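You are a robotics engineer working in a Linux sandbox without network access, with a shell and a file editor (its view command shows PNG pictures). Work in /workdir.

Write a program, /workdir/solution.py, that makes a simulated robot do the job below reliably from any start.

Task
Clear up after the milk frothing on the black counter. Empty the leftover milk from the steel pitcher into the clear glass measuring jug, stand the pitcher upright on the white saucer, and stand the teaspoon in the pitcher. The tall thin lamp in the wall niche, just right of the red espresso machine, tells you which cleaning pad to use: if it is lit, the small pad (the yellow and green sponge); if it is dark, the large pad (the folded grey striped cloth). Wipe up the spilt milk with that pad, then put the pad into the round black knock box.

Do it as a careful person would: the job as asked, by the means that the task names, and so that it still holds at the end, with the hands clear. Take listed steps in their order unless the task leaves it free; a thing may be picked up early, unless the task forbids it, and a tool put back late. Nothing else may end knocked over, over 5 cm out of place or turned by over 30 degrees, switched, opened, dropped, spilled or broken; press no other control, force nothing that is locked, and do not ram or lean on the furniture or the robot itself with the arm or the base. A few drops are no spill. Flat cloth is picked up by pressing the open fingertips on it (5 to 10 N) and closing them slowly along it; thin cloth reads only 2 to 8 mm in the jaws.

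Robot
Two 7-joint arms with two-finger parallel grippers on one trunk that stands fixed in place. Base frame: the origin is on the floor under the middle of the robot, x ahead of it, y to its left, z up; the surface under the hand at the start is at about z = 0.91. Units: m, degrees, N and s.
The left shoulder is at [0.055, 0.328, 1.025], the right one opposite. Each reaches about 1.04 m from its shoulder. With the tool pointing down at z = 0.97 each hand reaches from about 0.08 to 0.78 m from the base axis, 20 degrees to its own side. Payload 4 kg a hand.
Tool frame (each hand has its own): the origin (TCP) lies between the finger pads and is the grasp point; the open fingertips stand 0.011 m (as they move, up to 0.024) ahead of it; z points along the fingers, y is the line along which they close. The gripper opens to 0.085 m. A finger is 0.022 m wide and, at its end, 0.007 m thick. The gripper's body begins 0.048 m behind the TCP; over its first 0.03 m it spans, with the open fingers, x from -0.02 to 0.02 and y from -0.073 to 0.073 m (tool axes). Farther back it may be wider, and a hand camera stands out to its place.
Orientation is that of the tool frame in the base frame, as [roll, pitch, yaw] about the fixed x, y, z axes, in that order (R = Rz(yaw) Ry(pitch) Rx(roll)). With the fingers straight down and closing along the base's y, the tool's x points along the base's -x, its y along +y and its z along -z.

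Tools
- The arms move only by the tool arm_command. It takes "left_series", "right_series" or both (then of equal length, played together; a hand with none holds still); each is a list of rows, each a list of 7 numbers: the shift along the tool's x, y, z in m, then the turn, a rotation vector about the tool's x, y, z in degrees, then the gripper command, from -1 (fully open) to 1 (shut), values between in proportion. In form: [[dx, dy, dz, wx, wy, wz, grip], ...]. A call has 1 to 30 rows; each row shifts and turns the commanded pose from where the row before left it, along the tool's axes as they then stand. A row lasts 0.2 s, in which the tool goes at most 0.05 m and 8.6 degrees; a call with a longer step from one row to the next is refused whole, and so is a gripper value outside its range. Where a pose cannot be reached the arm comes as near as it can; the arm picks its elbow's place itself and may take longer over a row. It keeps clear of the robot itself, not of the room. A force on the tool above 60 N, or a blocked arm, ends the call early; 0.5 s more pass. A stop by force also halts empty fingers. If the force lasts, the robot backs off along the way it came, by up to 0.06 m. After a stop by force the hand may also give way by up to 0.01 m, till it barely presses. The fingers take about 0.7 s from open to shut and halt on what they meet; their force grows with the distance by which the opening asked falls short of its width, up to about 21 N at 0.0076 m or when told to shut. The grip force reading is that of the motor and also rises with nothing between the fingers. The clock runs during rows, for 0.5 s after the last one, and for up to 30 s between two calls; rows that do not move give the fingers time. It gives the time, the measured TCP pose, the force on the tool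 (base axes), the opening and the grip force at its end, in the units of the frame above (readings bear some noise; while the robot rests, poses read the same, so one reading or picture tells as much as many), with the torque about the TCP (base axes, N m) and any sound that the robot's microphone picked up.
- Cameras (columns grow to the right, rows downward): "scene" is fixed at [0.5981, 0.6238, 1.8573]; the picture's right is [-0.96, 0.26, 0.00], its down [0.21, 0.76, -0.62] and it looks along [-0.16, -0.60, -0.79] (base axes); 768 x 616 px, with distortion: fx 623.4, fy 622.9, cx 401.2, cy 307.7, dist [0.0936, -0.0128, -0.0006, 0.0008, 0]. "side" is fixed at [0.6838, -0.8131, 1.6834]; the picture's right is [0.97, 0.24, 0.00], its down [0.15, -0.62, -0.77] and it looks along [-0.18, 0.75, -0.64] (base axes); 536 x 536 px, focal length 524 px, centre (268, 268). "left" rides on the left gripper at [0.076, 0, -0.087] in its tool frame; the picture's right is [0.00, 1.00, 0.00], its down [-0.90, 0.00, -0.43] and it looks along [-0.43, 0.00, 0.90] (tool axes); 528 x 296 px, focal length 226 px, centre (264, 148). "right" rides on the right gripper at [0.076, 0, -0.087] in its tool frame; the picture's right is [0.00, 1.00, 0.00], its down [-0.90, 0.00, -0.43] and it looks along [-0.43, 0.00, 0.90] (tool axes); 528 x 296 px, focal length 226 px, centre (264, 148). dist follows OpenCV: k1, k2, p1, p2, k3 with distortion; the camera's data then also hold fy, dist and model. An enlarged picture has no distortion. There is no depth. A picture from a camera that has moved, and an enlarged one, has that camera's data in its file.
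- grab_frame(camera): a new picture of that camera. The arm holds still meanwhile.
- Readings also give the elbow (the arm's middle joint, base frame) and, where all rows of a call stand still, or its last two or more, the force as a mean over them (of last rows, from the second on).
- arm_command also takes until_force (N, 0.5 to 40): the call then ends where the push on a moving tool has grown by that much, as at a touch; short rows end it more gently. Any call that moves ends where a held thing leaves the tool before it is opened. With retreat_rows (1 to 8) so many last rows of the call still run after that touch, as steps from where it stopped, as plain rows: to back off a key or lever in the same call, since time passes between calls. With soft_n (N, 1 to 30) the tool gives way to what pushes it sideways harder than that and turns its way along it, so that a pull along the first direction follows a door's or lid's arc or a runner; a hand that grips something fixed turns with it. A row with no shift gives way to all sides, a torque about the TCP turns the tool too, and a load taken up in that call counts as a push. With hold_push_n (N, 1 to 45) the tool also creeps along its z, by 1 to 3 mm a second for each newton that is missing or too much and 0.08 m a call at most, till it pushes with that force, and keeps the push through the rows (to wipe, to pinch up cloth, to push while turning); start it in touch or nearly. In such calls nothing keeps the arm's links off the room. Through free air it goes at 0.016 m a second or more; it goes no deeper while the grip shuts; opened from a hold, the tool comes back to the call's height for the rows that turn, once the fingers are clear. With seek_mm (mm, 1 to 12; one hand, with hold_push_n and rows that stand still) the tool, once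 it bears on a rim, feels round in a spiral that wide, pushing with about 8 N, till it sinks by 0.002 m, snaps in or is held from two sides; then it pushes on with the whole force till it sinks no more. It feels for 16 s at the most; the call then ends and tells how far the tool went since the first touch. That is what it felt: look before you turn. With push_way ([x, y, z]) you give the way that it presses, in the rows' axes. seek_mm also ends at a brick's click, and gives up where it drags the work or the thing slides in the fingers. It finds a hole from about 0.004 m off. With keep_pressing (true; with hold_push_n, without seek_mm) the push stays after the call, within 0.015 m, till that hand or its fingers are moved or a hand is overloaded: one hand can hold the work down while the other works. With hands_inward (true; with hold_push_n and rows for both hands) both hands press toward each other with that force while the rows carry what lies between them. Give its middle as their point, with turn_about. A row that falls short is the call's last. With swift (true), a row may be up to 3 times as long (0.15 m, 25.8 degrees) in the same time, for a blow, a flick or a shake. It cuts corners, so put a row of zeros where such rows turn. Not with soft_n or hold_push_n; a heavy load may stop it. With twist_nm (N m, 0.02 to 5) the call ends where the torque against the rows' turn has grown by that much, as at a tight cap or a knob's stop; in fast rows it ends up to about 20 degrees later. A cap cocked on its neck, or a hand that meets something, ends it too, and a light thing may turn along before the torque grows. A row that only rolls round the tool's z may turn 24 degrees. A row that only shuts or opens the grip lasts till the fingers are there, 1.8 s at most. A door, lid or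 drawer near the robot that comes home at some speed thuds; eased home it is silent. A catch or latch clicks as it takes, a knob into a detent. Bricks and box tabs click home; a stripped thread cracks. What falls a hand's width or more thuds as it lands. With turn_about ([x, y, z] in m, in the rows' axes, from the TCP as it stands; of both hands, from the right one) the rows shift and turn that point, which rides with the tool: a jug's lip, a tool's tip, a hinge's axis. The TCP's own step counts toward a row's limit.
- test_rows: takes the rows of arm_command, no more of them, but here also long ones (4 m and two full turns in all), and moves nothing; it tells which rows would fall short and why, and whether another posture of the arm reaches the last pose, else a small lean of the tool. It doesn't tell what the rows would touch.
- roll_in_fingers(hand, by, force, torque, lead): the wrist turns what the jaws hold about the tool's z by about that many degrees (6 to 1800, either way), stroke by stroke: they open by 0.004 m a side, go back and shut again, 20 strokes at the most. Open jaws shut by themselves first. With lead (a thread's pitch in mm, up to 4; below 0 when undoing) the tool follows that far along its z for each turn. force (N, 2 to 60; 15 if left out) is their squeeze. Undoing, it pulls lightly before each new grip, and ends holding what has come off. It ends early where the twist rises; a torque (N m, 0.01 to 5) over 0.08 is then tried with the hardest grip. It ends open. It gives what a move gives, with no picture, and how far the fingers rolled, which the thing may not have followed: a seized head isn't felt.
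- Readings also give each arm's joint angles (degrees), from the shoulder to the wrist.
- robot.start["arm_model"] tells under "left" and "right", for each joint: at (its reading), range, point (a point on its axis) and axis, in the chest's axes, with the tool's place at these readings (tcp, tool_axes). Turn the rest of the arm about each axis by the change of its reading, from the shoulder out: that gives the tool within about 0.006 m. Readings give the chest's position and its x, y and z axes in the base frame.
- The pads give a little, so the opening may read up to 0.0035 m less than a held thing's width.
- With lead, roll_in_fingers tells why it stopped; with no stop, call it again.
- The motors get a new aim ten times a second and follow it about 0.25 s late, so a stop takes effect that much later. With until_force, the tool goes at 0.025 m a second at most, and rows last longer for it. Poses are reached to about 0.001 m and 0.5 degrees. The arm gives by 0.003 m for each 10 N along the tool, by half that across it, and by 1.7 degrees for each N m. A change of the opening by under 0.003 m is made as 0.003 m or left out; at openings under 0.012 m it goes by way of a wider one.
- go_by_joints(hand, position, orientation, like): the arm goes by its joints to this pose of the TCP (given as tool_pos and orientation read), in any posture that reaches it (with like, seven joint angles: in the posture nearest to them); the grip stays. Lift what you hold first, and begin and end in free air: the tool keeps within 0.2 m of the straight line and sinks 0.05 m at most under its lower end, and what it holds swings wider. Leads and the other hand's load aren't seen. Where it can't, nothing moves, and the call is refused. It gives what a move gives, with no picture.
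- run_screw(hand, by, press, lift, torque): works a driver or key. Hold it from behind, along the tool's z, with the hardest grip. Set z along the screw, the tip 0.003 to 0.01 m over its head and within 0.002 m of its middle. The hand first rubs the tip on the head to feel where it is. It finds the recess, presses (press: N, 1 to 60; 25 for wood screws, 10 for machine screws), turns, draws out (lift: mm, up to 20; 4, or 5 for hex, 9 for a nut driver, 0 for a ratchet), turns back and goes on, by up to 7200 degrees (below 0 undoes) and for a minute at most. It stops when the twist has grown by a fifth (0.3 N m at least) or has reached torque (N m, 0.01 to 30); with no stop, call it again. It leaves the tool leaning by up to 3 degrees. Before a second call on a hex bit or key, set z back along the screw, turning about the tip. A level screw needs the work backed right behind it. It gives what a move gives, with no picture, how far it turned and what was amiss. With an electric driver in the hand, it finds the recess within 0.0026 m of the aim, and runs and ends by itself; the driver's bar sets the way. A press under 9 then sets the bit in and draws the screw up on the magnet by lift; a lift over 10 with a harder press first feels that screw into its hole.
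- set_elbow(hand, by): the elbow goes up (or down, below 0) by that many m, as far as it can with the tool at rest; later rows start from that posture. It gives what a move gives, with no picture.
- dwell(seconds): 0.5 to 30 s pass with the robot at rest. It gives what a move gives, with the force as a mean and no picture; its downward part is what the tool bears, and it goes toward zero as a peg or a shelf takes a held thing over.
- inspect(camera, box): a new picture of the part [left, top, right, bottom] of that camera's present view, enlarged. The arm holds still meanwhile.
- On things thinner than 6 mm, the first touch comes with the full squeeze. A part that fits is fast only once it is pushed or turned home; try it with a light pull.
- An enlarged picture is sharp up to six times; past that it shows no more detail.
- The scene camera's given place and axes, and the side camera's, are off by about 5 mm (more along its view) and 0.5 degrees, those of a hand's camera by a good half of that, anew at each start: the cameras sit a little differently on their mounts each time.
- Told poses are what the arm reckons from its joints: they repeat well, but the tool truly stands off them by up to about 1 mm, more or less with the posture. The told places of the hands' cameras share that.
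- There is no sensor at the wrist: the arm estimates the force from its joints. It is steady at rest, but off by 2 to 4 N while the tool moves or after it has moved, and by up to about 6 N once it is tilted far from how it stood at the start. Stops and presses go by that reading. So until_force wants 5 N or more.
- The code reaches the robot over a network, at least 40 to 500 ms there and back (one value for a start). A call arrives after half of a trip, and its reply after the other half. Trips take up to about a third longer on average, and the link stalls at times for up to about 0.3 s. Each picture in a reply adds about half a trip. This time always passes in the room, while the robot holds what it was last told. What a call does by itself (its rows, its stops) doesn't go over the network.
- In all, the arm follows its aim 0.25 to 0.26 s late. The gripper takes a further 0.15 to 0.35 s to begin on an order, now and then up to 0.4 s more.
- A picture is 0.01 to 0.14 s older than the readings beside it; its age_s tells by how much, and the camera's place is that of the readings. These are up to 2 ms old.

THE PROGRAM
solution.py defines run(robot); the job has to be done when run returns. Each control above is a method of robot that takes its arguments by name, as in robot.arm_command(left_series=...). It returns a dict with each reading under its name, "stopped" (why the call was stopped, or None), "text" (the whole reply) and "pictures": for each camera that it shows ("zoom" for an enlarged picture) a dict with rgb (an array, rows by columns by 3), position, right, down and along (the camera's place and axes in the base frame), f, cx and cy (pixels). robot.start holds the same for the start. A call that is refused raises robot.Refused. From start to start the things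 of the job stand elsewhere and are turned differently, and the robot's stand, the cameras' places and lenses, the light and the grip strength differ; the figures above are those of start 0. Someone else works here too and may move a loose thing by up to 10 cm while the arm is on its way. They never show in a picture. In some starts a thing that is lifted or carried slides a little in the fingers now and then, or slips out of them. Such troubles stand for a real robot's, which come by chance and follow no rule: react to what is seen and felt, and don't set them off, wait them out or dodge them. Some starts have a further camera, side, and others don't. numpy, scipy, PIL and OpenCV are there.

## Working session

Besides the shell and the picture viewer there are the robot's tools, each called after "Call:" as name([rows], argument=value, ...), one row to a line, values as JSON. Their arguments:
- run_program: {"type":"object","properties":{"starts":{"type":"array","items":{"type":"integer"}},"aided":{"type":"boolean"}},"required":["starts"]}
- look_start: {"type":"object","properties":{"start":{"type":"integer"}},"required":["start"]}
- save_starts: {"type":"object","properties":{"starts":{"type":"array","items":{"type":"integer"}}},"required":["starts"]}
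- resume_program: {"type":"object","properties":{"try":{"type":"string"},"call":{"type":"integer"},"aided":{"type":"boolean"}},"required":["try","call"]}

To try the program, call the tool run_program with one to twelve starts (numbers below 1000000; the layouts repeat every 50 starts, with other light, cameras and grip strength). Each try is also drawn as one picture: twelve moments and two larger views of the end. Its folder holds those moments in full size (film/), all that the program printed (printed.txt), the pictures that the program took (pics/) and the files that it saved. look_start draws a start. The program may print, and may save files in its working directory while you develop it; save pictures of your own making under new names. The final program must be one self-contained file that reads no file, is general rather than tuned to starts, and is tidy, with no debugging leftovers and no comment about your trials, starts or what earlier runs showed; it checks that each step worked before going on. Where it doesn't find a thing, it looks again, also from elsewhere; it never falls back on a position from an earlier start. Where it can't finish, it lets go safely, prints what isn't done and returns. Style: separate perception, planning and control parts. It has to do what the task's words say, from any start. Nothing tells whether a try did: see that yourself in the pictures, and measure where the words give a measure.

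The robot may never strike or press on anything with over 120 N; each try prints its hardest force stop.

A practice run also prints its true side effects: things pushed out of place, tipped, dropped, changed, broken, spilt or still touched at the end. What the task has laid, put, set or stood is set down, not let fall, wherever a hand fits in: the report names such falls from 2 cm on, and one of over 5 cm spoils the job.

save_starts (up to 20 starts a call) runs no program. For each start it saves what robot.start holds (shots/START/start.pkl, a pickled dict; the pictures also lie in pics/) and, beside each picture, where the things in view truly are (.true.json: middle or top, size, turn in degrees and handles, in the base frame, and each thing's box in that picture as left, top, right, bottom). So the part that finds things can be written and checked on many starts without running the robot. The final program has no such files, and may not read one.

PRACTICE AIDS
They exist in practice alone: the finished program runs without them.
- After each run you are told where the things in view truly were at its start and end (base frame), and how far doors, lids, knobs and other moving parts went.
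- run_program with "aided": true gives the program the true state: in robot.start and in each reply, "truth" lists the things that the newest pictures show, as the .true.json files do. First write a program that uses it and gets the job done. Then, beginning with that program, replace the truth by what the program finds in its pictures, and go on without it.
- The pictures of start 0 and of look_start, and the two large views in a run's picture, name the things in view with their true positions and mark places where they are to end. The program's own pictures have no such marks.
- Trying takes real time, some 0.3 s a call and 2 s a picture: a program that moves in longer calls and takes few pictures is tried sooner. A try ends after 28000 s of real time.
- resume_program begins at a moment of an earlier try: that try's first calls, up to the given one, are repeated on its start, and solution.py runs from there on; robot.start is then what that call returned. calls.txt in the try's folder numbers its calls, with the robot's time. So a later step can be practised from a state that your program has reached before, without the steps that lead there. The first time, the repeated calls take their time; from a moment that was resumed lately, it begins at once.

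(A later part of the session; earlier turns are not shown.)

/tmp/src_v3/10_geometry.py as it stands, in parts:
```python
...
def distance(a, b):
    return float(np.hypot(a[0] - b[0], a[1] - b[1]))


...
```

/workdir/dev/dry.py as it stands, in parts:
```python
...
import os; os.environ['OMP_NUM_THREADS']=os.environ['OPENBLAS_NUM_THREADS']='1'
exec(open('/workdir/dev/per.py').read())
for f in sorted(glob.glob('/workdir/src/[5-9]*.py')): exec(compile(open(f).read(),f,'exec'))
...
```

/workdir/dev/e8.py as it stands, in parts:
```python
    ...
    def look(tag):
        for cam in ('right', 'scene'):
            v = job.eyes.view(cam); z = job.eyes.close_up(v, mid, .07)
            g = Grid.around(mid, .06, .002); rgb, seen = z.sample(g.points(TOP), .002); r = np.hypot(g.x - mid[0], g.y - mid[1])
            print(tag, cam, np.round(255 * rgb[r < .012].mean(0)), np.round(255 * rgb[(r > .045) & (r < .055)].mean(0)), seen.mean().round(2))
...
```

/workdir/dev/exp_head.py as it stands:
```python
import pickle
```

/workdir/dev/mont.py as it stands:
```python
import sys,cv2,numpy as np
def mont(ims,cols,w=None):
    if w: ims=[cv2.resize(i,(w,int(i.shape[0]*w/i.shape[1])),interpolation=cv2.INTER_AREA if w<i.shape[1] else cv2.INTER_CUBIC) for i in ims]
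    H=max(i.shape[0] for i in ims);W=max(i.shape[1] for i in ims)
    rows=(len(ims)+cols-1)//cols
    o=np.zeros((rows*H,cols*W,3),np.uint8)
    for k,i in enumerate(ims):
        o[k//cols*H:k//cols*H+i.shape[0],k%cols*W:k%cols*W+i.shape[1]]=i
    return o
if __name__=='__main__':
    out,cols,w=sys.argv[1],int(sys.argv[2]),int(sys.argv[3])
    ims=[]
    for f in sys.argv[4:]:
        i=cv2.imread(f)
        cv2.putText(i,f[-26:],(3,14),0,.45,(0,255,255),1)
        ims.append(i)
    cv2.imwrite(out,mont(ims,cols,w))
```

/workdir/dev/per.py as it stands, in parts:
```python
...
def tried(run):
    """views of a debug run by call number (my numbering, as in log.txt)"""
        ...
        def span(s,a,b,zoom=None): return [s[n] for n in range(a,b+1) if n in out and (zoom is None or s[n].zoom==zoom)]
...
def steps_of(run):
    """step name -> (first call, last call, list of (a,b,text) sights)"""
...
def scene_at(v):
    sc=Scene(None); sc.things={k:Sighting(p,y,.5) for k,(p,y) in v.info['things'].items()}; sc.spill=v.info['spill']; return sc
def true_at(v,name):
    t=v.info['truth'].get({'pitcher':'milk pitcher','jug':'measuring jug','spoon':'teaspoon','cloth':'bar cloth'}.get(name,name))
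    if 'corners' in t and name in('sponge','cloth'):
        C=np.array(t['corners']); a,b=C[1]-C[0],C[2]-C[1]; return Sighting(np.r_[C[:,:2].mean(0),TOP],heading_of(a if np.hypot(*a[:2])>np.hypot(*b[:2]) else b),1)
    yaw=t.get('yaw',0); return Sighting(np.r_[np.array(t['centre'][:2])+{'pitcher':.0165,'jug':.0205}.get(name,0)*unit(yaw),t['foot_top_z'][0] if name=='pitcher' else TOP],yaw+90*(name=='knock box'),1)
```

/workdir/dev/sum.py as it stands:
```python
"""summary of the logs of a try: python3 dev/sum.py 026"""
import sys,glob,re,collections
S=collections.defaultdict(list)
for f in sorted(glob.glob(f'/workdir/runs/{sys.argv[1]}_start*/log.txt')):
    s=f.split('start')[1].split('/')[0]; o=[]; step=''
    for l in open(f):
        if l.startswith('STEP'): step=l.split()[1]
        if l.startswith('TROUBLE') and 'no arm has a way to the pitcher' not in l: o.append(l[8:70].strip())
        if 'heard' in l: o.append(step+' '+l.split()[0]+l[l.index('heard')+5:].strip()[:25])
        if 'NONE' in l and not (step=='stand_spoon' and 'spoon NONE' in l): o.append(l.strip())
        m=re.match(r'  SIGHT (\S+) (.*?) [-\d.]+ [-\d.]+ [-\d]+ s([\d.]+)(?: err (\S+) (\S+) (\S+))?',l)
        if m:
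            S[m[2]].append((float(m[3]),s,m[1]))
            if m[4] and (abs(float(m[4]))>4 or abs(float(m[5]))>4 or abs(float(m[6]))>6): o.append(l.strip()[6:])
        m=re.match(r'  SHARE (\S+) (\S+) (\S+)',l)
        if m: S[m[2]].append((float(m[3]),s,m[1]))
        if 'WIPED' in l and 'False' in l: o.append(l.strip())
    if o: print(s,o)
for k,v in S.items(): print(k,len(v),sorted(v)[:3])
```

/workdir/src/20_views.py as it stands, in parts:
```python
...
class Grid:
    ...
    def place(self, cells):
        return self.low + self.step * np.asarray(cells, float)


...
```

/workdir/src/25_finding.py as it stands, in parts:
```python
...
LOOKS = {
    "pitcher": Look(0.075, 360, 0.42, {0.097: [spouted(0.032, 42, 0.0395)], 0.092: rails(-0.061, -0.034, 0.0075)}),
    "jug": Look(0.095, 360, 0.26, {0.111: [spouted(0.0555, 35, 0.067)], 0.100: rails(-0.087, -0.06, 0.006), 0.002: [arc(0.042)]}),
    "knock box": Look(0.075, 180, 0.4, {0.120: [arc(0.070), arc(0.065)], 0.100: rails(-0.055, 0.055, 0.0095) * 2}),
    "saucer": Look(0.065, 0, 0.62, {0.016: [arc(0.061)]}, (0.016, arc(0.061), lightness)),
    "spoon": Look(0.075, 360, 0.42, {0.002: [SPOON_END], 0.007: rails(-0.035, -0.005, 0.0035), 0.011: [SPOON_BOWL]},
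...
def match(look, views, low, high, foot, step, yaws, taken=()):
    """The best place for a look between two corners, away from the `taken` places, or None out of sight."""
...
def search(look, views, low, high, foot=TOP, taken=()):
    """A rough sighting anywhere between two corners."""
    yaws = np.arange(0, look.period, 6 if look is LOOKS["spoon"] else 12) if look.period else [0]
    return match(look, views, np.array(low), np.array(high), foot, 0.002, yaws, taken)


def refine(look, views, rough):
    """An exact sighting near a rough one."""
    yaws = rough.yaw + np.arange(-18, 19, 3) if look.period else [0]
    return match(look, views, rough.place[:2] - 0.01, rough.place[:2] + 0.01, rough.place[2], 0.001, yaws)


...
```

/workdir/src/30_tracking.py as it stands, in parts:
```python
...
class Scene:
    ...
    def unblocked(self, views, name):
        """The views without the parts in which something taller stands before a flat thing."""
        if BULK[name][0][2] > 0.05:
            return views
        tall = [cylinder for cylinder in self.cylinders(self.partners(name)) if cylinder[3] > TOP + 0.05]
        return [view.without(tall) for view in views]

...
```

Call:
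run_program(starts=[15,16,18,20,25,26,27,28,29,30,33,34], aided=true)

```text
start 15: the program ran to its end; ended at 279 s after 174 calls; force stops 0; side effects: none; picture: runs/027_start15/film.png
truly, at the start (base frame, m): milk pitcher middle [0.583, -0.442, 0.958], turned 90.0 degrees; measuring jug middle [0.537, -0.082, 0.966], turned 13.0 degrees; saucer middle [0.726, -0.474, 0.919], turned 145.0 degrees; teaspoon middle [0.386, -0.328, 0.917], turned -176.0 degrees; sponge middle [0.319, 0.24, 0.926]; knock box middle [0.669, 0.096, 0.97], turned -92.0 degrees; bar cloth middle [0.429, 0.431, 0.913], its own corners [[0.377, 0.475, 0.911], [0.375, 0.469, 0.913], [0.376, 0.468, 0.914], [0.379, 0.472, 0.917]], 28% lying open; right steam arm middle [0.714, 0.583, 1.205], turned to 0.0 degrees (shut 0.0, open 100.0)
truly, at the end (base frame, m): milk pitcher middle [0.712, -0.477, 0.972], turned 0.0 degrees; measuring jug middle [0.537, -0.082, 0.966], turned 13.0 degrees; saucer middle [0.726, -0.474, 0.919], turned 145.0 degrees; teaspoon middle [0.737, -0.488, 0.993], turned 113.0 degrees; sponge middle [0.668, 0.072, 0.963]; knock box middle [0.669, 0.096, 0.97], turned -92.0 degrees; right steam arm middle [0.714, 0.583, 1.205], turned to 0.0 degrees (shut 0.0, open 100.0); wall television button middle [0.757, -0.549, 1.431], slid to -0.0 (shut 0.0, open 0.002); bar cloth middle [0.429, 0.431, 0.913], its own corners [[0.377, 0.475, 0.911], [0.375, 0.469, 0.913], [0.376, 0.468, 0.914], [0.379, 0.472, 0.917]], 28% lying open
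truly, parts that move: right steam arm turns from 0 (shut) to 100 (open) degrees: 0 at the start, 0 to 0 on the way, 0 at the end; wall television button slides from 0 (shut) to 2 (open) mm: -0 at the start, -0 to -0 on the way, -0 at the end
empty_pitcher: the right arm took another posture
All done.

start 16: the program ran to its end; ended at 246 s after 170 calls; force stops 0; side effects: none; picture: runs/027_start16/film.png
truly, at the start (base frame, m): milk pitcher middle [0.403, -0.314, 0.958], turned -51.0 degrees; measuring jug middle [0.66, -0.08, 0.966], turned 153.0 degrees; saucer middle [0.572, -0.469, 0.919], turned -19.0 degrees; teaspoon middle [0.342, -0.106, 0.917], turned -164.0 degrees; sponge middle [0.54, 0.126, 0.926]; knock box middle [0.587, 0.408, 0.97], turned -78.0 degrees; bar cloth middle [0.379, 0.431, 0.913], its own corners [[0.327, 0.475, 0.911], [0.325, 0.469, 0.913], [0.326, 0.468, 0.914], [0.329, 0.472, 0.917]], 28% lying open; right steam arm middle [0.664, 0.583, 1.205], turned to 0.0 degrees (shut 0.0, open 100.0); right steam knob middle [0.611, 0.638, 1.346], turned to -0.0 degrees (shut 0.0, open 120.0)
truly, at the end (base frame, m): milk pitcher middle [0.557, -0.474, 0.972], turned 13.0 degrees; measuring jug middle [0.66, -0.08, 0.966], turned 153.0 degrees; saucer middle [0.574, -0.469, 0.919], turned -20.0 degrees; teaspoon middle [0.575, -0.484, 0.993], turned 99.0 degrees; sponge middle [0.589, 0.439, 0.963]; knock box middle [0.587, 0.408, 0.97], turned -78.0 degrees; right steam knob middle [0.611, 0.638, 1.346], turned to -0.0 degrees (shut 0.0, open 120.0); right steam arm middle [0.664, 0.583, 1.205], turned to 0.0 degrees (shut 0.0, open 100.0); wall television button middle [0.707, -0.549, 1.431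], slid to -0.0 (shut 0.0, open 0.002); bar cloth middle [0.379, 0.431, 0.913], its own corners [[0.327, 0.475, 0.911], [0.325, 0.469, 0.913], [0.326, 0.468, 0.914], [0.329, 0.472, 0.917]], 28% lying open
truly, parts that move: right steam arm turns from 0 (shut) to 100 (open) degrees: 0 at the start, 0 to 0 on the way, 0 at the end; right steam knob turns from 0 (shut) to 120 (open) degrees: -0 at the start, -0 to -0 on the way, -0 at the end; wall television button slides from 0 (shut) to 2 (open) mm: -0 at the start, -0 to -0 on the way, -0 at the end; right flush button slides from 0 (shut) to 2 (open) mm: -0 at the start, -0 to -0 on the way, -0 at the end
All done.

start 18: the program ran to its end; ended at 348 s after 182 calls; force stops 0; side effects: none; picture: runs/027_start18/film.png
truly, at the start (base frame, m): milk pitcher middle [0.428, -0.415, 0.958], turned -156.0 degrees; measuring jug middle [0.74, -0.076, 0.966], turned -162.0 degrees; saucer middle [0.677, -0.552, 0.919], turned -121.0 degrees; teaspoon middle [0.379, -0.132, 0.917], turned -142.0 degrees; sponge middle [0.394, 0.252, 0.926]; knock box middle [0.706, 0.264, 0.97], turned 36.0 degrees; bar cloth middle [0.429, 0.381, 0.913], its own corners [[0.377, 0.425, 0.911], [0.375, 0.419, 0.913], [0.376, 0.418, 0.914], [0.379, 0.422, 0.917]], 28% lying open; right steam arm middle [0.714, 0.533, 1.205], turned to 0.0 degrees (shut 0.0, open 100.0); right steam knob middle [0.661, 0.588, 1.346], turned to -0.0 degrees (shut 0.0, open 120.0)
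truly, at the end (base frame, m): milk pitcher middle [0.693, -0.553, 0.972], turned -164.0 degrees; measuring jug middle [0.74, -0.076, 0.966], turned -162.0 degrees; saucer middle [0.677, -0.552, 0.919], turned -121.0 degrees; teaspoon middle [0.683, -0.571, 0.994], turned 118.0 degrees; sponge middle [0.727, 0.276, 0.963]; knock box middle [0.705, 0.259, 0.97], turned 33.0 degrees; right steam knob middle [0.661, 0.588, 1.346], turned to -0.0 degrees (shut 0.0, open 120.0); right steam arm middle [0.714, 0.533, 1.205], turned to 0.0 degrees (shut 0.0, open 100.0); bar cloth middle [0.429, 0.381, 0.913], its own corners [[0.377, 0.425, 0.911], [0.375, 0.419, 0.913], [0.376, 0.418, 0.914], [0.379, 0.422, 0.917]], 28% lying open; wall television button middle [0.757, -0.599, 1.431], slid to -0.0 (shut 0.0, open 0.002)
truly, parts that move: right steam arm turns from 0 (shut) to 100 (open) degrees: 0 at the start, 0 to 0 on the way, 0 at the end; right steam knob turns from 0 (shut) to 120 (open) degrees: -0 at the start, -0 to -0 on the way, -0 at the end; wall television button slides from 0 (shut) to 2 (open) mm: -0 at the start, -0 to -0 on the way, -0 at the end
All done.

start 20: the program ran to its end; ended at 331 s after 181 calls; force stops 0; side effects: none; picture: runs/027_start20/film.png
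truly, at the start (base frame, m): milk pitcher middle [0.381, -0.431, 0.958], turned 130.0 degrees; measuring jug middle [0.541, -0.144, 0.966], turned 90.0 degrees; saucer middle [0.784, -0.475, 0.919], turned -69.0 degrees; teaspoon middle [0.47, -0.29, 0.917], turned 155.0 degrees; sponge middle [0.323, 0.181, 0.926]; knock box middle [0.773, 0.375, 0.97], turned -172.0 degrees; bar cloth middle [0.429, 0.381, 0.913], its own corners [[0.377, 0.425, 0.911], [0.375, 0.419, 0.913], [0.376, 0.418, 0.914], [0.379, 0.422, 0.917]], 28% lying open; right steam arm middle [0.714, 0.533, 1.205], turned to 0.0 degrees (shut 0.0, open 100.0); right steam knob middle [0.661, 0.588, 1.346], turned to -0.0 degrees (shut 0.0, open 120.0)
truly, at the end (base frame, m): milk pitcher middle [0.788, -0.486, 0.972], turned 103.0 degrees; measuring jug middle [0.541, -0.144, 0.966], turned 90.0 degrees; saucer middle [0.783, -0.474, 0.919], turned -72.0 degrees; teaspoon middle [0.792, -0.486, 0.994], turned 114.0 degrees; sponge middle [0.796, 0.378, 0.964]; knock box middle [0.773, 0.375, 0.97], turned -172.0 degrees; right steam knob middle [0.661, 0.588, 1.346], turned to -0.0 degrees (shut 0.0, open 120.0); right steam arm middle [0.714, 0.533, 1.205], turned to 0.0 degrees (shut 0.0, open 100.0); bar cloth middle [0.429, 0.381, 0.913], its own corners [[0.377, 0.425, 0.911], [0.375, 0.419, 0.913], [0.376, 0.418, 0.914], [0.379, 0.422, 0.917]], 28% lying open; wall television button middle [0.757, -0.599, 1.431], slid to -0.0 (shut 0.0, open 0.002)
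truly, parts that move: right steam arm turns from 0 (shut) to 100 (open) degrees: 0 at the start, 0 to 0 on the way, 0 at the end; right steam knob turns from 0 (shut) to 120 (open) degrees: -0 at the start, -0 to -0 on the way, -0 at the end; wall television button slides from 0 (shut) to 2 (open) mm: -0 at the start, -0 to -0 on the way, -0 at the end
empty_pitcher: the right arm took another posture
All done.

start 25: the program ran to its end; ended at 341 s after 216 calls; force stops 0; side effects: none; picture: runs/027_start25/film.png
truly, at the start (base frame, m): milk pitcher middle [0.436, -0.356, 0.958], turned 104.0 degrees; measuring jug middle [0.673, 0.149, 0.966], turned 74.0 degrees; saucer middle [0.62, -0.339, 0.919], turned -100.0 degrees; teaspoon middle [0.555, -0.082, 0.917], turned 73.0 degrees; sponge middle [0.511, 0.288, 0.926]; knock box middle [0.698, 0.419, 0.97], turned -123.0 degrees
truly, at the end (base frame, m): milk pitcher middle [0.607, -0.342, 0.972], turned -2.0 degrees; measuring jug middle [0.673, 0.149, 0.966], turned 74.0 degrees; saucer middle [0.621, -0.339, 0.919], turned -101.0 degrees; teaspoon middle [0.623, -0.358, 0.995], turned 96.0 degrees; sponge middle [0.682, 0.393, 0.963]; knock box middle [0.698, 0.419, 0.97], turned -123.0 degrees; right steam knob middle [0.661, 0.638, 1.346], turned to -0.0 degrees (shut 0.0, open 120.0); right steam arm middle [0.714, 0.583, 1.205], turned to 0.0 degrees (shut 0.0, open 100.0); wall television button middle [0.757, -0.549, 1.431], slid to -0.0 (shut 0.0, open 0.002); bar cloth middle [0.429, 0.431, 0.913], its own corners [[0.377, 0.475, 0.911], [0.375, 0.469, 0.913], [0.376, 0.468, 0.914], [0.379, 0.472, 0.917]], 28% lying open
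truly, parts that move: right steam arm turns from 0 (shut) to 100 (open) degrees: 0 at the start, 0 to 0 on the way, 0 at the end; right steam knob turns from 0 (shut) to 120 (open) degrees: -0 at the start, -0 to -0 on the way, -0 at the end; wall television button slides from 0 (shut) to 2 (open) mm: -0 at the start, -0 to -0 on the way, -0 at the end
stand_spoon: stopped in row 5 (right hand): the held thing left the tool; the commanded pose is now the measured one
All done.

start 26: the program ran to its end; ended at 300 s after 170 calls; force stops 0; side effects: none; picture: runs/027_start26/film.png
truly, at the start (base frame, m): milk pitcher middle [0.446, -0.365, 0.958], turned 149.0 degrees; measuring jug middle [0.722, -0.199, 0.966], turned 129.0 degrees; saucer middle [0.619, -0.464, 0.919], turned -44.0 degrees; teaspoon middle [0.469, -0.125, 0.917], turned -65.0 degrees; sponge middle [0.669, 0.086, 0.926]; knock box middle [0.613, 0.407, 0.97], turned -104.0 degrees; bar cloth middle [0.429, 0.381, 0.913], its own corners [[0.377, 0.425, 0.911], [0.375, 0.419, 0.913], [0.376, 0.418, 0.914], [0.379, 0.422, 0.917]], 28% lying open; right steam arm middle [0.714, 0.533, 1.205], turned to 0.0 degrees (shut 0.0, open 100.0); right steam knob middle [0.661, 0.588, 1.346], turned to -0.0 degrees (shut 0.0, open 120.0); tamper middle [0.904, 0.283, 0.958], turned -90.0 degrees
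truly, at the end (base frame, m): milk pitcher middle [0.606, -0.468, 0.972], turned 15.0 degrees; measuring jug middle [0.722, -0.199, 0.966], turned 129.0 degrees; saucer middle [0.619, -0.464, 0.919], turned -44.0 degrees; teaspoon middle [0.636, -0.461, 0.993], turned 179.0 degrees; sponge middle [0.613, 0.432, 0.963]; knock box middle [0.613, 0.407, 0.97], turned -104.0 degrees; right steam knob middle [0.661, 0.588, 1.346], turned to -0.0 degrees (shut 0.0, open 120.0); right steam arm middle [0.714, 0.533, 1.205], turned to 0.0 degrees (shut 0.0, open 100.0); bar cloth middle [0.429, 0.381, 0.913], its own corners [[0.377, 0.425, 0.911], [0.375, 0.419, 0.913], [0.376, 0.418, 0.914], [0.379, 0.422, 0.917]], 28% lying open; wall television button middle [0.757, -0.599, 1.431], slid to -0.0 (shut 0.0, open 0.002)
truly, parts that move: right steam arm turns from 0 (shut) to 100 (open) degrees: 0 at the start, 0 to 0 on the way, 0 at the end; right steam knob turns from 0 (shut) to 120 (open) degrees: -0 at the start, -0 to -0 on the way, -0 at the end; wall television button slides from 0 (shut) to 2 (open) mm: -0 at the start, -0 to -0 on the way, -0 at the end
All done.

start 27: the program ran to its end; ended at 249 s after 175 calls; force stops 0; side effects: none; picture: runs/027_start27/film.png
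truly, at the start (base frame, m): milk pitcher middle [0.491, -0.381, 0.958], turned 8.0 degrees; measuring jug middle [0.782, -0.044, 0.966], turned -180.0 degrees; saucer middle [0.691, -0.245, 0.919], turned 91.0 degrees; teaspoon middle [0.556, -0.154, 0.917], turned -56.0 degrees; sponge middle [0.429, 0.27, 0.926]; knock box middle [0.67, 0.254, 0.97], turned -128.0 degrees
truly, at the end (base frame, m): milk pitcher middle [0.679, -0.251, 0.972], turned 13.0 degrees; measuring jug middle [0.782, -0.044, 0.966], turned -180.0 degrees; saucer middle [0.691, -0.245, 0.919], turned 91.0 degrees; teaspoon middle [0.708, -0.242, 0.993], turned -163.0 degrees; sponge middle [0.684, 0.27, 0.964]; knock box middle [0.67, 0.254, 0.97], turned -128.0 degrees; bar cloth middle [0.479, 0.481, 0.913], its own corners [[0.427, 0.525, 0.911], [0.425, 0.519, 0.913], [0.426, 0.518, 0.914], [0.429, 0.522, 0.917]], 28% lying open; right steam knob middle [0.711, 0.688, 1.346], turned to -0.0 degrees (shut 0.0, open 120.0)
truly, parts that move: right steam knob turns from 0 (shut) to 120 (open) degrees: -0 at the start, -0 to -0 on the way, -0 at the end; right steam arm turns from 0 (shut) to 100 (open) degrees: 0 at the start, 0 to 0 on the way, 0 at the end
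All done.

start 28: the program ran to its end; ended at 313 s after 179 calls; force stops 0; side effects: none; picture: runs/027_start28/film.png
truly, at the start (base frame, m): milk pitcher middle [0.374, -0.258, 0.958], turned 9.0 degrees; measuring jug middle [0.687, 0.095, 0.966], turned 72.0 degrees; saucer middle [0.573, -0.405, 0.919], turned -159.0 degrees; teaspoon middle [0.379, -0.122, 0.917], turned 168.0 degrees; sponge middle [0.336, 0.332, 0.926]; knock box middle [0.641, 0.453, 0.97], turned -106.0 degrees
truly, at the end (base frame, m): milk pitcher middle [0.585, -0.404, 0.972], turned -163.0 degrees; measuring jug middle [0.687, 0.095, 0.966], turned 72.0 degrees; saucer middle [0.573, -0.405, 0.919], turned -159.0 degrees; teaspoon middle [0.572, -0.424, 0.994], turned 103.0 degrees; sponge middle [0.648, 0.477, 0.963]; knock box middle [0.641, 0.453, 0.97], turned -106.0 degrees; wall television button middle [0.757, -0.499, 1.431], slid to -0.0 (shut 0.0, open 0.002); right steam knob middle [0.661, 0.688, 1.346], turned to -0.0 degrees (shut 0.0, open 120.0); right steam arm middle [0.714, 0.633, 1.205], turned to 0.0 degrees (shut 0.0, open 100.0); bar cloth middle [0.429, 0.481, 0.913], its own corners [[0.377, 0.525, 0.911], [0.375, 0.519, 0.913], [0.376, 0.518, 0.914], [0.379, 0.522, 0.917]], 28% lying open
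truly, parts that move: right steam arm turns from 0 (shut) to 100 (open) degrees: 0 at the start, 0 to 0 on the way, 0 at the end; right steam knob turns from 0 (shut) to 120 (open) degrees: -0 at the start, -0 to -0 on the way, -0 at the end; wall television button slides from 0 (shut) to 2 (open) mm: -0 at the start, -0 to -0 on the way, -0 at the end
All done.

start 29: the program ran to its end; ended at 269 s after 174 calls; force stops 0; side effects: none; picture: runs/027_start29/film.png
truly, at the start (base frame, m): milk pitcher middle [0.567, 0.033, 0.958], turned -80.0 degrees; measuring jug middle [0.756, 0.087, 0.966], turned -98.0 degrees; saucer middle [0.686, -0.165, 0.919], turned -43.0 degrees; teaspoon middle [0.316, -0.237, 0.917], turned 66.0 degrees; sponge middle [0.335, 0.316, 0.926]; knock box middle [0.672, 0.492, 0.97], turned -92.0 degrees
truly, at the end (base frame, m): milk pitcher middle [0.697, -0.157, 0.972], turned -134.0 degrees; measuring jug middle [0.756, 0.087, 0.966], turned -98.0 degrees; saucer middle [0.685, -0.165, 0.919], turned -41.0 degrees; teaspoon middle [0.695, -0.179, 0.993], turned 140.0 degrees; sponge middle [0.673, 0.516, 0.964]; knock box middle [0.672, 0.492, 0.97], turned -92.0 degrees; wall television button middle [0.757, -0.499, 1.431], slid to -0.0 (shut 0.0, open 0.002); right steam knob middle [0.661, 0.688, 1.346], turned to -0.0 degrees (shut 0.0, open 120.0); right steam arm middle [0.714, 0.633, 1.205], turned to 0.0 degrees (shut 0.0, open 100.0); bar cloth middle [0.429, 0.481, 0.913], its own corners [[0.377, 0.525, 0.911], [0.375, 0.519, 0.913], [0.376, 0.518, 0.914], [0.379, 0.522, 0.917]], 28% lying open
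truly, parts that move: right steam arm turns from 0 (shut) to 100 (open) degrees: 0 at the start, 0 to 0 on the way, 0 at the end; right steam knob turns from 0 (shut) to 120 (open) degrees: -0 at the start, -0 to -0 on the way, -0 at the end; wall television button slides from 0 (shut) to 2 (open) mm: -0 at the start, -0 to -0 on the way, -0 at the end
All done.

start 30: the program ran to its end; ended at 307 s after 164 calls; force stops 0; side effects: none; picture: runs/027_start30/film.png
truly, at the start (base frame, m): milk pitcher middle [0.338, -0.38, 0.958], turned -28.0 degrees; measuring jug middle [0.623, 0.011, 0.966], turned -81.0 degrees; saucer middle [0.555, -0.477, 0.919], turned 156.0 degrees; teaspoon middle [0.542, -0.25, 0.917], turned 46.0 degrees; sponge middle [0.44, 0.237, 0.926]; knock box middle [0.614, 0.441, 0.97], turned 41.0 degrees; bar cloth middle [0.379, 0.381, 0.913], its own corners [[0.327, 0.425, 0.911], [0.325, 0.419, 0.913], [0.326, 0.418, 0.914], [0.329, 0.422, 0.917]], 28% lying open; right steam arm middle [0.664, 0.533, 1.205], turned to 0.0 degrees (shut 0.0, open 100.0); right steam knob middle [0.611, 0.588, 1.346], turned to -0.0 degrees (shut 0.0, open 120.0)
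truly, at the end (base frame, m): milk pitcher middle [0.547, -0.465, 0.972], turned -43.0 degrees; measuring jug middle [0.623, 0.011, 0.966], turned -81.0 degrees; saucer middle [0.555, -0.477, 0.919], turned 156.0 degrees; teaspoon middle [0.567, -0.491, 0.994], turned 119.0 degrees; sponge middle [0.588, 0.419, 0.963]; knock box middle [0.614, 0.441, 0.97], turned 41.0 degrees; right steam knob middle [0.611, 0.588, 1.346], turned to -0.0 degrees (shut 0.0, open 120.0); right steam arm middle [0.664, 0.533, 1.205], turned to 0.0 degrees (shut 0.0, open 100.0); wall television button middle [0.707, -0.599, 1.431], slid to -0.0 (shut 0.0, open 0.002); bar cloth middle [0.379, 0.381, 0.913], its own corners [[0.327, 0.425, 0.911], [0.325, 0.419, 0.913], [0.326, 0.418, 0.914], [0.329, 0.422, 0.917]], 28% lying open; right flush button middle [0.605, 0.758, 1.355], slid to -0.0 (shut 0.0, open 0.002)
truly, parts that move: right steam arm turns from 0 (shut) to 100 (open) degrees: 0 at the start, 0 to 0 on the way, 0 at the end; right steam knob turns from 0 (shut) to 120 (open) degrees: -0 at the start, -0 to -0 on the way, -0 at the end; right flush button slides from 0 (shut) to 2 (open) mm: -0 at the start, -0 to -0 on the way, -0 at the end; wall television button slides from 0 (shut) to 2 (open) mm: -0 at the start, -0 to -0 on the way, -0 at the end; right double shot button slides from 0 (shut) to 2 (open) mm: -0 at the start, -0 to -0 on the way, -0 at the end
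All done.

start 33: the program ran to its end; ended at 295 s after 177 calls; force stops 0; side effects: none; picture: runs/027_start33/film.png
truly, at the start (base frame, m): milk pitcher middle [0.643, -0.255, 0.958], turned -156.0 degrees; measuring jug middle [0.59, 0.054, 0.966], turned -140.0 degrees; saucer middle [0.537, -0.431, 0.919], turned -35.0 degrees; teaspoon middle [0.353, -0.069, 0.917], turned -113.0 degrees; sponge middle [0.352, 0.221, 0.926]; knock box middle [0.556, 0.262, 0.97], turned -137.0 degrees
truly, at the end (base frame, m): milk pitcher middle [0.552, -0.433, 0.972], turned -177.0 degrees; measuring jug middle [0.59, 0.054, 0.966], turned -140.0 degrees; saucer middle [0.537, -0.431, 0.919], turned -35.0 degrees; teaspoon middle [0.55, -0.428, 0.993], turned -160.0 degrees; sponge middle [0.575, 0.279, 0.963]; knock box middle [0.556, 0.262, 0.97], turned -137.0 degrees; right steam knob middle [0.611, 0.638, 1.346], turned to -0.0 degrees (shut 0.0, open 120.0); right steam arm middle [0.664, 0.583, 1.205], turned to 0.0 degrees (shut 0.0, open 100.0); wall television button middle [0.707, -0.549, 1.431], slid to -0.0 (shut 0.0, open 0.002); bar cloth middle [0.379, 0.431, 0.913], its own corners [[0.327, 0.475, 0.911], [0.325, 0.469, 0.913], [0.326, 0.468, 0.914], [0.329, 0.472, 0.917]], 28% lying open
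truly, parts that move: right steam arm turns from 0 (shut) to 100 (open) degrees: 0 at the start, 0 to 0 on the way, 0 at the end; right steam knob turns from 0 (shut) to 120 (open) degrees: -0 at the start, -0 to -0 on the way, -0 at the end; wall television button slides from 0 (shut) to 2 (open) mm: -0 at the start, -0 to -0 on the way, -0 at the end
All done.

start 34: the program ran to its end; ended at 287 s after 171 calls; force stops 0; side effects: none; picture: runs/027_start34/film.png
truly, at the start (base frame, m): milk pitcher middle [0.401, -0.292, 0.958], turned -126.0 degrees; measuring jug middle [0.727, 0.029, 0.966], turned -103.0 degrees; saucer middle [0.577, -0.384, 0.919], turned -21.0 degrees; teaspoon middle [0.456, -0.03, 0.917], turned 61.0 degrees; sponge middle [0.531, 0.33, 0.926]; knock box middle [0.765, 0.4, 0.97], turned -173.0 degrees
truly, at the end (base frame, m): milk pitcher middle [0.591, -0.381, 0.972], turned -165.0 degrees; measuring jug middle [0.727, 0.029, 0.966], turned -103.0 degrees; saucer middle [0.577, -0.384, 0.919], turned -21.0 degrees; teaspoon middle [0.584, -0.399, 0.994], turned 117.0 degrees; sponge middle [0.787, 0.405, 0.964]; knock box middle [0.765, 0.4, 0.97], turned -173.0 degrees; wall television button middle [0.757, -0.499, 1.431], slid to -0.0 (shut 0.0, open 0.002); right steam knob middle [0.661, 0.688, 1.346], turned to -0.0 degrees (shut 0.0, open 120.0); right steam arm middle [0.714, 0.633, 1.205], turned to 0.0 degrees (shut 0.0, open 100.0); bar cloth middle [0.429, 0.481, 0.913], its own corners [[0.377, 0.525, 0.911], [0.375, 0.519, 0.913], [0.376, 0.518, 0.914], [0.379, 0.522, 0.917]], 28% lying open
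truly, parts that move: right steam arm turns from 0 (shut) to 100 (open) degrees: 0 at the start, 0 to 0 on the way, 0 at the end; right steam knob turns from 0 (shut) to 120 (open) degrees: -0 at the start, -0 to -0 on the way, -0 at the end; wall television button slides from 0 (shut) to 2 (open) mm: -0 at the start, -0 to -0 on the way, -0 at the end
All done.
```

```bash
cd /workdir; python3 dev/sum.py 027 | sed -e "s/'SIGHT #[0-9-]* \(pitcher\|knock box\) NONE',\? \?//g" -e "s/go_by_joints was refused: it found no way there; nothing moved/REF/g"; for s in 15 20; do grep -B6 -A8 "another posture" runs/027_start$s/log.txt | cut -c1-180; echo; done
```

```text
15 ['REF', 'the right arm took another posture', 'SIGHT #61-64 saucer NONE', 'REF']
16 ['SIGHT #61-64 saucer NONE', '#148-151 knock box 0.586 0.408 -2 s0.56 err -1 0 -14', ]
18 ['SIGHT #26-29 jug NONE', 'SIGHT #37-40 jug NONE', 'SIGHT #57-59 saucer NONE', 'SIGHT #70-72 saucer NONE', '#158-161 knock box 0.705 0.262 118 s0.72 err -1 -2 -8', ]
20 ['the right arm took another posture', 'SIGHT #55-58 saucer NONE', 'REF', ]
25 ['SIGHT #68-71 saucer NONE', 'stopped in row 5 (right hand): the held thing left the tool; t', '#164-169 sponge 0.511 0.293 83 s0.74 err -0 5 -0', 'REF', ]
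26 ['SIGHT #60-63 saucer NONE', '#154-156 knock box 0.615 0.405 178 s0.31 err 2 -2 12']
27 ['SIGHT #54-57 saucer NONE', ]
28 ['#34-37 jug 0.690 0.110 62 s0.19 err -3 -5 -10', 'SIGHT #39-42 jug NONE', 'SIGHT #54-57 saucer NONE', 'SIGHT #68-70 saucer NONE', ]
29 ['REF', 'SIGHT #58-61 saucer NONE', ]
30 ['SIGHT #51-54 saucer NONE', '#116-120 sponge 0.440 0.242 121 s0.70 err -0 5 0', ]
33 ['REF', 'REF', 'SIGHT #65-68 saucer NONE', ]
34 ['SIGHT #54-57 saucer NONE', ]
pitcher 51 [(0.31, '20', '#108-111'), (0.4, '16', '#102-105'), (0.45, '20', '#99-103')]
jug 25 [(0.19, '28', '#34-37'), (0.25, '30', '#25-28'), (0.26, '16', '#32-36')]
lightness 13 [(0.0, '18', '#48'), (0.51, '28', '#51'), (0.55, '30', '#42')]
saucer 24 [(0.62, '25', '#77-82'), (0.62, '27', '#65-70'), (0.64, '16', '#70-74')]
spoon 14 [(0.56, '15', '#81-85'), (0.57, '30', '#73-78'), (0.58, '27', '#78-83')]
sponge 12 [(0.52, '29', '#126-130'), (0.58, '15', '#122-126'), (0.61, '20', '#129-133')]
knock box 26 [(0.29, '15', '#154-158'), (0.31, '26', '#154-156'), (0.33, '29', '#151-154')]
yellowness 12 [(0.09, '16', '#170'), (0.14, '20', '#181'), (0.14, '33', '#177')]
  PLAN right cost 0.63/0.00 hd -9 dsc 29 cam 0.8 [ 0.563 -0.201  1.133] [ 32   1   0 121  85  31 -97]
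#25 60/137 go_ r   [0.6035, -0.4303, 1.1503] F [0.9, 2.0, -4.3] o 0.0056 19.3 [-6, 0, -7, 0, 2, 0, -2]  
TROUBLE go_by_joints was refused: it found no way there; nothing moved
#27 63/144 go_ r   [0.6195, -0.3859, 1.1694] F [0.4, 1.1, -3.5] o 0.0056 19.0 [-7, 0, -7, 0, 2, 0, -2]  
#28 65/153 go_ r   [0.6067, -0.3368, 1.1502] F [1.4, -0.2, -2.6] o 0.0056 19.1 [-14, 0, -14, 0, 11, 0, -11]  
#29 68/161 go_ r   [0.5872, -0.2503, 1.1504] F [0.2, 0.3, -2.9] o 0.0056 19.2 [-31, 1, -31, -1, -1, 0, 2]  
TROUBLE the right arm took another posture
  PLAN right cost 0.54/0.00 hd -9 dsc 29 cam 0.8 [ 0.563 -0.201  1.133] [ 32   1   0 121  85  31 -97]
#33 73/186 go_ r   [0.562, -0.1971, 1.1259] F [3.3, 0.2, -2.5] o 0.0056 18.7 [-18, 1, -19, -1, -1, 1, 1]  
  SIGHT #34-37 jug 0.559 -0.080 13 s0.31 err 2 -2 -0
  HOLD pitcher centre in own axes [-16.  -6.  46.] {'yaw': 90.0, 'tilt': 0, 'foot_top_z': [1.058, 1.156]}
#38 80/226 arm r 10  [0.5618, -0.2, 1.1476] F [-1.3, 1.0, -2.9] o 0.0056 19.4   
  SIGHT #39-42 jug 0.559 -0.080 13 s0.35 err 2 -3 0
#43 89/282 arm r 24  [0.5614, -0.149, 1.1807] F [2.4, 0.8, -3.8] o 0.0056 19.6   
#44 94/375 arm r 24  [0.5613, -0.0643, 1.1796] F [1.0, 1.0, -3.8] o 0.0056 18.7   

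#21 49/125 arm r 5  [0.4145, -0.4689, 0.977] F [0.9, -2.8, -1.1] o 0.0055 25.1   
  HOLD pitcher centre in own axes [-15.  -5.  48.] {'yaw': 131.0, 'tilt': 0, 'foot_top_z': [0.91, 1.007]}
#22 52/131 arm r 9  [0.4159, -0.4688, 1.1169] F [2.7, -2.9, -5.3] o 0.0055 24.5   
  HOLD pitcher centre in own axes [-15.  -6.  49.] {'yaw': 131.0, 'tilt': 0, 'foot_top_z': [1.05, 1.147]}
  PLAN right cost 0.90/0.00 hd 72 dsc 9 cam 0.9 [ 0.66  -0.153  1.136] [-13  38   0  85  96 -82 -51]
#23 55/139 go_ r   [0.6119, -0.3929, 1.2169] F [1.5, -2.7, -3.2] o 0.0055 24.3 [-6, -27, 31, 0, -86, 4, 72]  
TROUBLE the right arm took another posture
  PLAN right cost 0.83/0.00 hd 72 dsc 9 cam 0.9 [ 0.66  -0.153  1.136] [-13  38   0  85  96 -82 -51]
#27 63/163 go_ r   [0.6108, -0.3113, 1.2284] F [0.8, -3.1, -3.4] o 0.0055 24.7 [0, 0, 0, 0, 0, 0, 1]  
#28 67/173 go_ r   [0.8086, -0.3013, 1.1366] F [0.8, -3.6, -1.6] o 0.0055 24.3 [0, 0, 0, 0, 0, 0, 0]  
#29 71/183 go_ r   [0.6564, -0.152, 1.1282] F [-0.6, -1.4, -4.8] o 0.0055 24.2 [0, 0, -1, 0, 0, 0, 0]  
  SIGHT #30-33 jug 0.542 -0.126 89 s0.34 err 1 -2 -1
  HOLD pitcher centre in own axes [-15.  -6.  49.] {'yaw': 167.0, 'tilt': 0, 'foot_top_z': [1.061, 1.159]}
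#34 79/206 arm r 10  [0.6558, -0.1545, 1.1495] F [0.7, -0.5, -5.0] o 0.0055 24.6   
  SIGHT #35-38 jug 0.542 -0.126 88 s0.42 err 1 -2 -2
```

```bash
cd /workdir && V=1 python3 dev/dry.py "[20]" 0 | cut -c1-420 | head -8; grep PLAN runs/027_start20/log.txt | head -6; grep -h "go_ " runs/02[467]*/log.txt | python3 -c "
import sys,re
L=[]
for l in sys.stdin:
    m=re.search(r'(\[[-\d, ]+\]) *$',l.strip())
    if m: L.append(eval(m[1]))
print(len(L)); print([q for q in L if max(map(abs,q))>12])"
```

```text
20 0: left 0.3711861545287455 [array([ -1., -10., -30.,  87.,  32.,  74., 124.])]
left 0.3554036456227036 [array([-37., -18.,   0.,  85., -34.,  83.,  47.])]
right 0.5696953991075405 [array([-37., -18.,   0.,  85., -34.,  83.,  47.])]
right 0.6296984652062039 [array([-79.,  18., -30.,  94., -33.,  79.,  86.]), array([-120.,   61.,  -60.,  117.,  -31.,   57.,  135.])]
right 0.9104688728735736 [array([ -80.,   71., -113.,   99.,   40.,   31.,   32.]), array([-47.,  55., -56.,  92.,  68., -25., -10.]), array([-13.,  38.,   0.,  85.,  97., -82., -51.])]
right 0.4736162211748085 [array([-17.,  32.,   0., 105.,   2., -37.,   5.])]
right 0.5987122312727456 [array([-28.,  10.,  -0., 105., -16.,  10.,  27.]), array([-37., -18.,   0.,  85., -34.,  83.,  47.])]
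right 0.45784926827609174 [array([ -3.,  34.,   0.,  65.,  -8., 100., -22.])]
  PLAN left cost 0.37/0.00 hd 25 dsc 45 cam -0.7 [0.45 0.27 1.28] [ -1 -10 -30  87  32  74 124]
  PLAN left cost 0.35/0.00 hd -15 dsc 45 cam 0.7 [0.4  0.37 1.33] [-37 -18   0  85 -34  83  47]
  PLAN right cost 0.57/0.00 hd 15 dsc 45 cam 0.7 [ 0.4  -0.37  1.33] [-37 -18   0  85 -34  83  47]
  PLAN right cost 0.64/0.00 hd 39 dsc 10 cam 1.0 [ 0.415 -0.469  0.977] [-120   61  -60  117  -31   56  135]
  PLAN right cost 0.90/0.00 hd 72 dsc 9 cam 0.9 [ 0.66  -0.153  1.136] [-13  38   0  85  96 -82 -51]
  PLAN right cost 0.83/0.00 hd 72 dsc 9 cam 0.9 [ 0.66  -0.153  1.136] [-13  38   0  85  96 -82 -51]
971
[[-12, 0, -13, 0, 0, 0, 0], [-14, 0, -14, 0, 11, 0, -11], [-31, 1, -31, -1, -1, 0, 2], [-18, 1, -19, -1, -1, 1, 1], [-6, -27, 31, 0, -86, 4, 72]]
```

```bash
cd /workdir && cat > /tmp/t8.py <<'EOF'
exec(open('/workdir/dev/per.py').read())
runs=[r.split('/')[-1] for r in sorted(glob.glob('/workdir/runs/02[67]_*'))][int(sys.argv[1])::2]
for r in runs:
    t=tried(r); st=steps_of(r)
    for step in st:
        for a,b,txt in st[step][2]:
            name=next(n for n in LOOKS if txt.startswith(n)); look=LOOKS[name]
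            if 'NONE' in txt or not look.period: continue
            z=t.span(a,b,True); w=t.span(a,b,False)
            if not z: continue
            sc=scene_at(w[0]); known=sc.things.get(name)
            if not known: continue
            tr=true_at(z[0],name); z=sc.unblocked(z,name); tr.place[2]=known.place[2]
            f=refine(look,z,search(look,z,tr.place[:2]-.01,tr.place[:2]+.01,tr.place[2]))
            k=match(look,z,f.place[:2]-.01,f.place[:2]+.01,f.place[2],.001,[known.yaw])
            P=look.period; e=lambda s:(s.yaw-tr.yaw+P/2)%P-P/2
            if abs(e(f))>3 or abs(e(k))>3: print(r,step,a,name,'found %.2f e%.0f d%.0f  kept %.2f e%.0f d%.0f'%(f.score,e(f),1000*distance(f.place,tr.place),k.score,e(k),1000*distance(k.place,tr.place)),'shift %.0f'%(1000*distance(f.place,known.place)),flush=True)
EOF
(python3 /tmp/t8.py 0 & python3 /tmp/t8.py 1; wait)
```

```text
026_start10 stand_pitcher 90 pitcher found 0.71 e1 d3  kept 0.56 e-5 d3 shift 4
026_start10 stand_spoon 122 spoon found 0.52 e4 d4  kept 0.53 e3 d3 shift 1
026_start19 empty_pitcher 39 jug found 0.45 e7 d4  kept 0.45 e-1 d4 shift 1
026_start31 stand_pitcher 100 pitcher found 0.65 e-0 d4  kept 0.53 e-4 d4 shift 4
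026_start5 stand_pitcher 80 pitcher found 0.66 e-2 d3  kept 0.61 e-5 d4 shift 5
026_start24 bin_pad 199 knock box found 0.33 e-5 d2  kept 0.30 e-0 d2 shift 0
026_start24 bin_pad 209 knock box found 0.72 e0 d2  kept 0.69 e-6 d2 shift 1
026_start4 stand_pitcher 77 pitcher found 0.69 e0 d1  kept 0.59 e-4 d1 shift 2
026_start8 stand_pitcher 100 pitcher found 0.63 e1 d2  kept 0.53 e-4 d1 shift 2
026_start4 bin_pad 166 knock box found 0.46 e-6 d1  kept 0.46 e0 d3 shift 2
026_start4 bin_pad 184 knock box found 0.72 e0 d1  kept 0.67 e-6 d1 shift 2
026_start8 bin_pad 195 knock box found 0.35 e-5 d2  kept 0.35 e0 d2 shift 1
026_start8 bin_pad 206 knock box found 0.68 e0 d2  kept 0.64 e-6 d2 shift 0
027_start16 bin_pad 148 knock box found 0.56 e-14 d1  kept 0.55 e-0 d1 shift 0
027_start16 bin_pad 161 knock box found 0.71 e-1 d1  kept 0.67 e-14 d1 shift 0
027_start20 empty_pitcher 30 jug found 0.31 e179 d2  kept 0.34 e-1 d3 shift 2
027_start20 empty_pitcher 35 jug found 0.37 e-180 d2  kept 0.42 e-1 d2 shift 0
027_start15 bin_pad 147 knock box found 0.52 e-4 d1  kept 0.51 e1 d0 shift 1
027_start15 bin_pad 154 knock box found 0.29 e-6 d0  kept 0.29 e-4 d1 shift 1
027_start15 bin_pad 163 knock box found 0.71 e1 d1  kept 0.67 e-6 d1 shift 2
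027_start20 stand_spoon 108 pitcher found 0.32 e-1 d2  kept 0.30 e-3 d1 shift 2
027_start18 bin_pad 158 knock box found 0.72 e-8 d2  kept 0.70 e-0 d2 shift 1
027_start18 bin_pad 171 knock box found 0.71 e-0 d1  kept 0.68 e-5 d1 shift 4
027_start26 bin_pad 161 knock box found 0.71 e-0 d2  kept 0.58 e12 d2 shift 5
027_start28 empty_pitcher 34 jug found 0.19 e-10 d5  kept 0.19 e1 d2 shift 3
027_start28 stand_spoon 103 pitcher found 0.60 e79 d4  kept 0.68 e1 d4 shift 0
027_start25 bin_pad 192 knock box found 0.46 e-6 d3  kept 0.45 e-2 d3 shift 0
027_start30 empty_pitcher 25 jug found 0.22 e-157 d3  kept 0.25 e2 d3 shift 2
027_start30 empty_pitcher 30 jug found 0.22 e-168 d3  kept 0.27 e2 d3 shift 1
027_start27 bin_pad 150 knock box found 0.70 e-5 d2  kept 0.68 e1 d2 shift 0
027_start27 bin_pad 164 knock box found 0.72 e0 d2  kept 0.70 e-5 d2 shift 0
027_start34 empty_pitcher 28 jug found 0.43 e-176 d3  kept 0.43 e1 d3 shift 1
027_start34 empty_pitcher 33 jug found 0.42 e-176 d3  kept 0.44 e1 d3 shift 0
027_start33 empty_pitcher 36 jug found 0.36 e4 d3  kept 0.35 e0 d2 shift 4
027_start33 empty_pitcher 41 jug found 0.44 e5 d3  kept 0.43 e6 d3 shift 0
027_start33 stand_pitcher 78 pitcher found 0.70 e-1 d1  kept 0.62 e-3 d1 shift 2
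```

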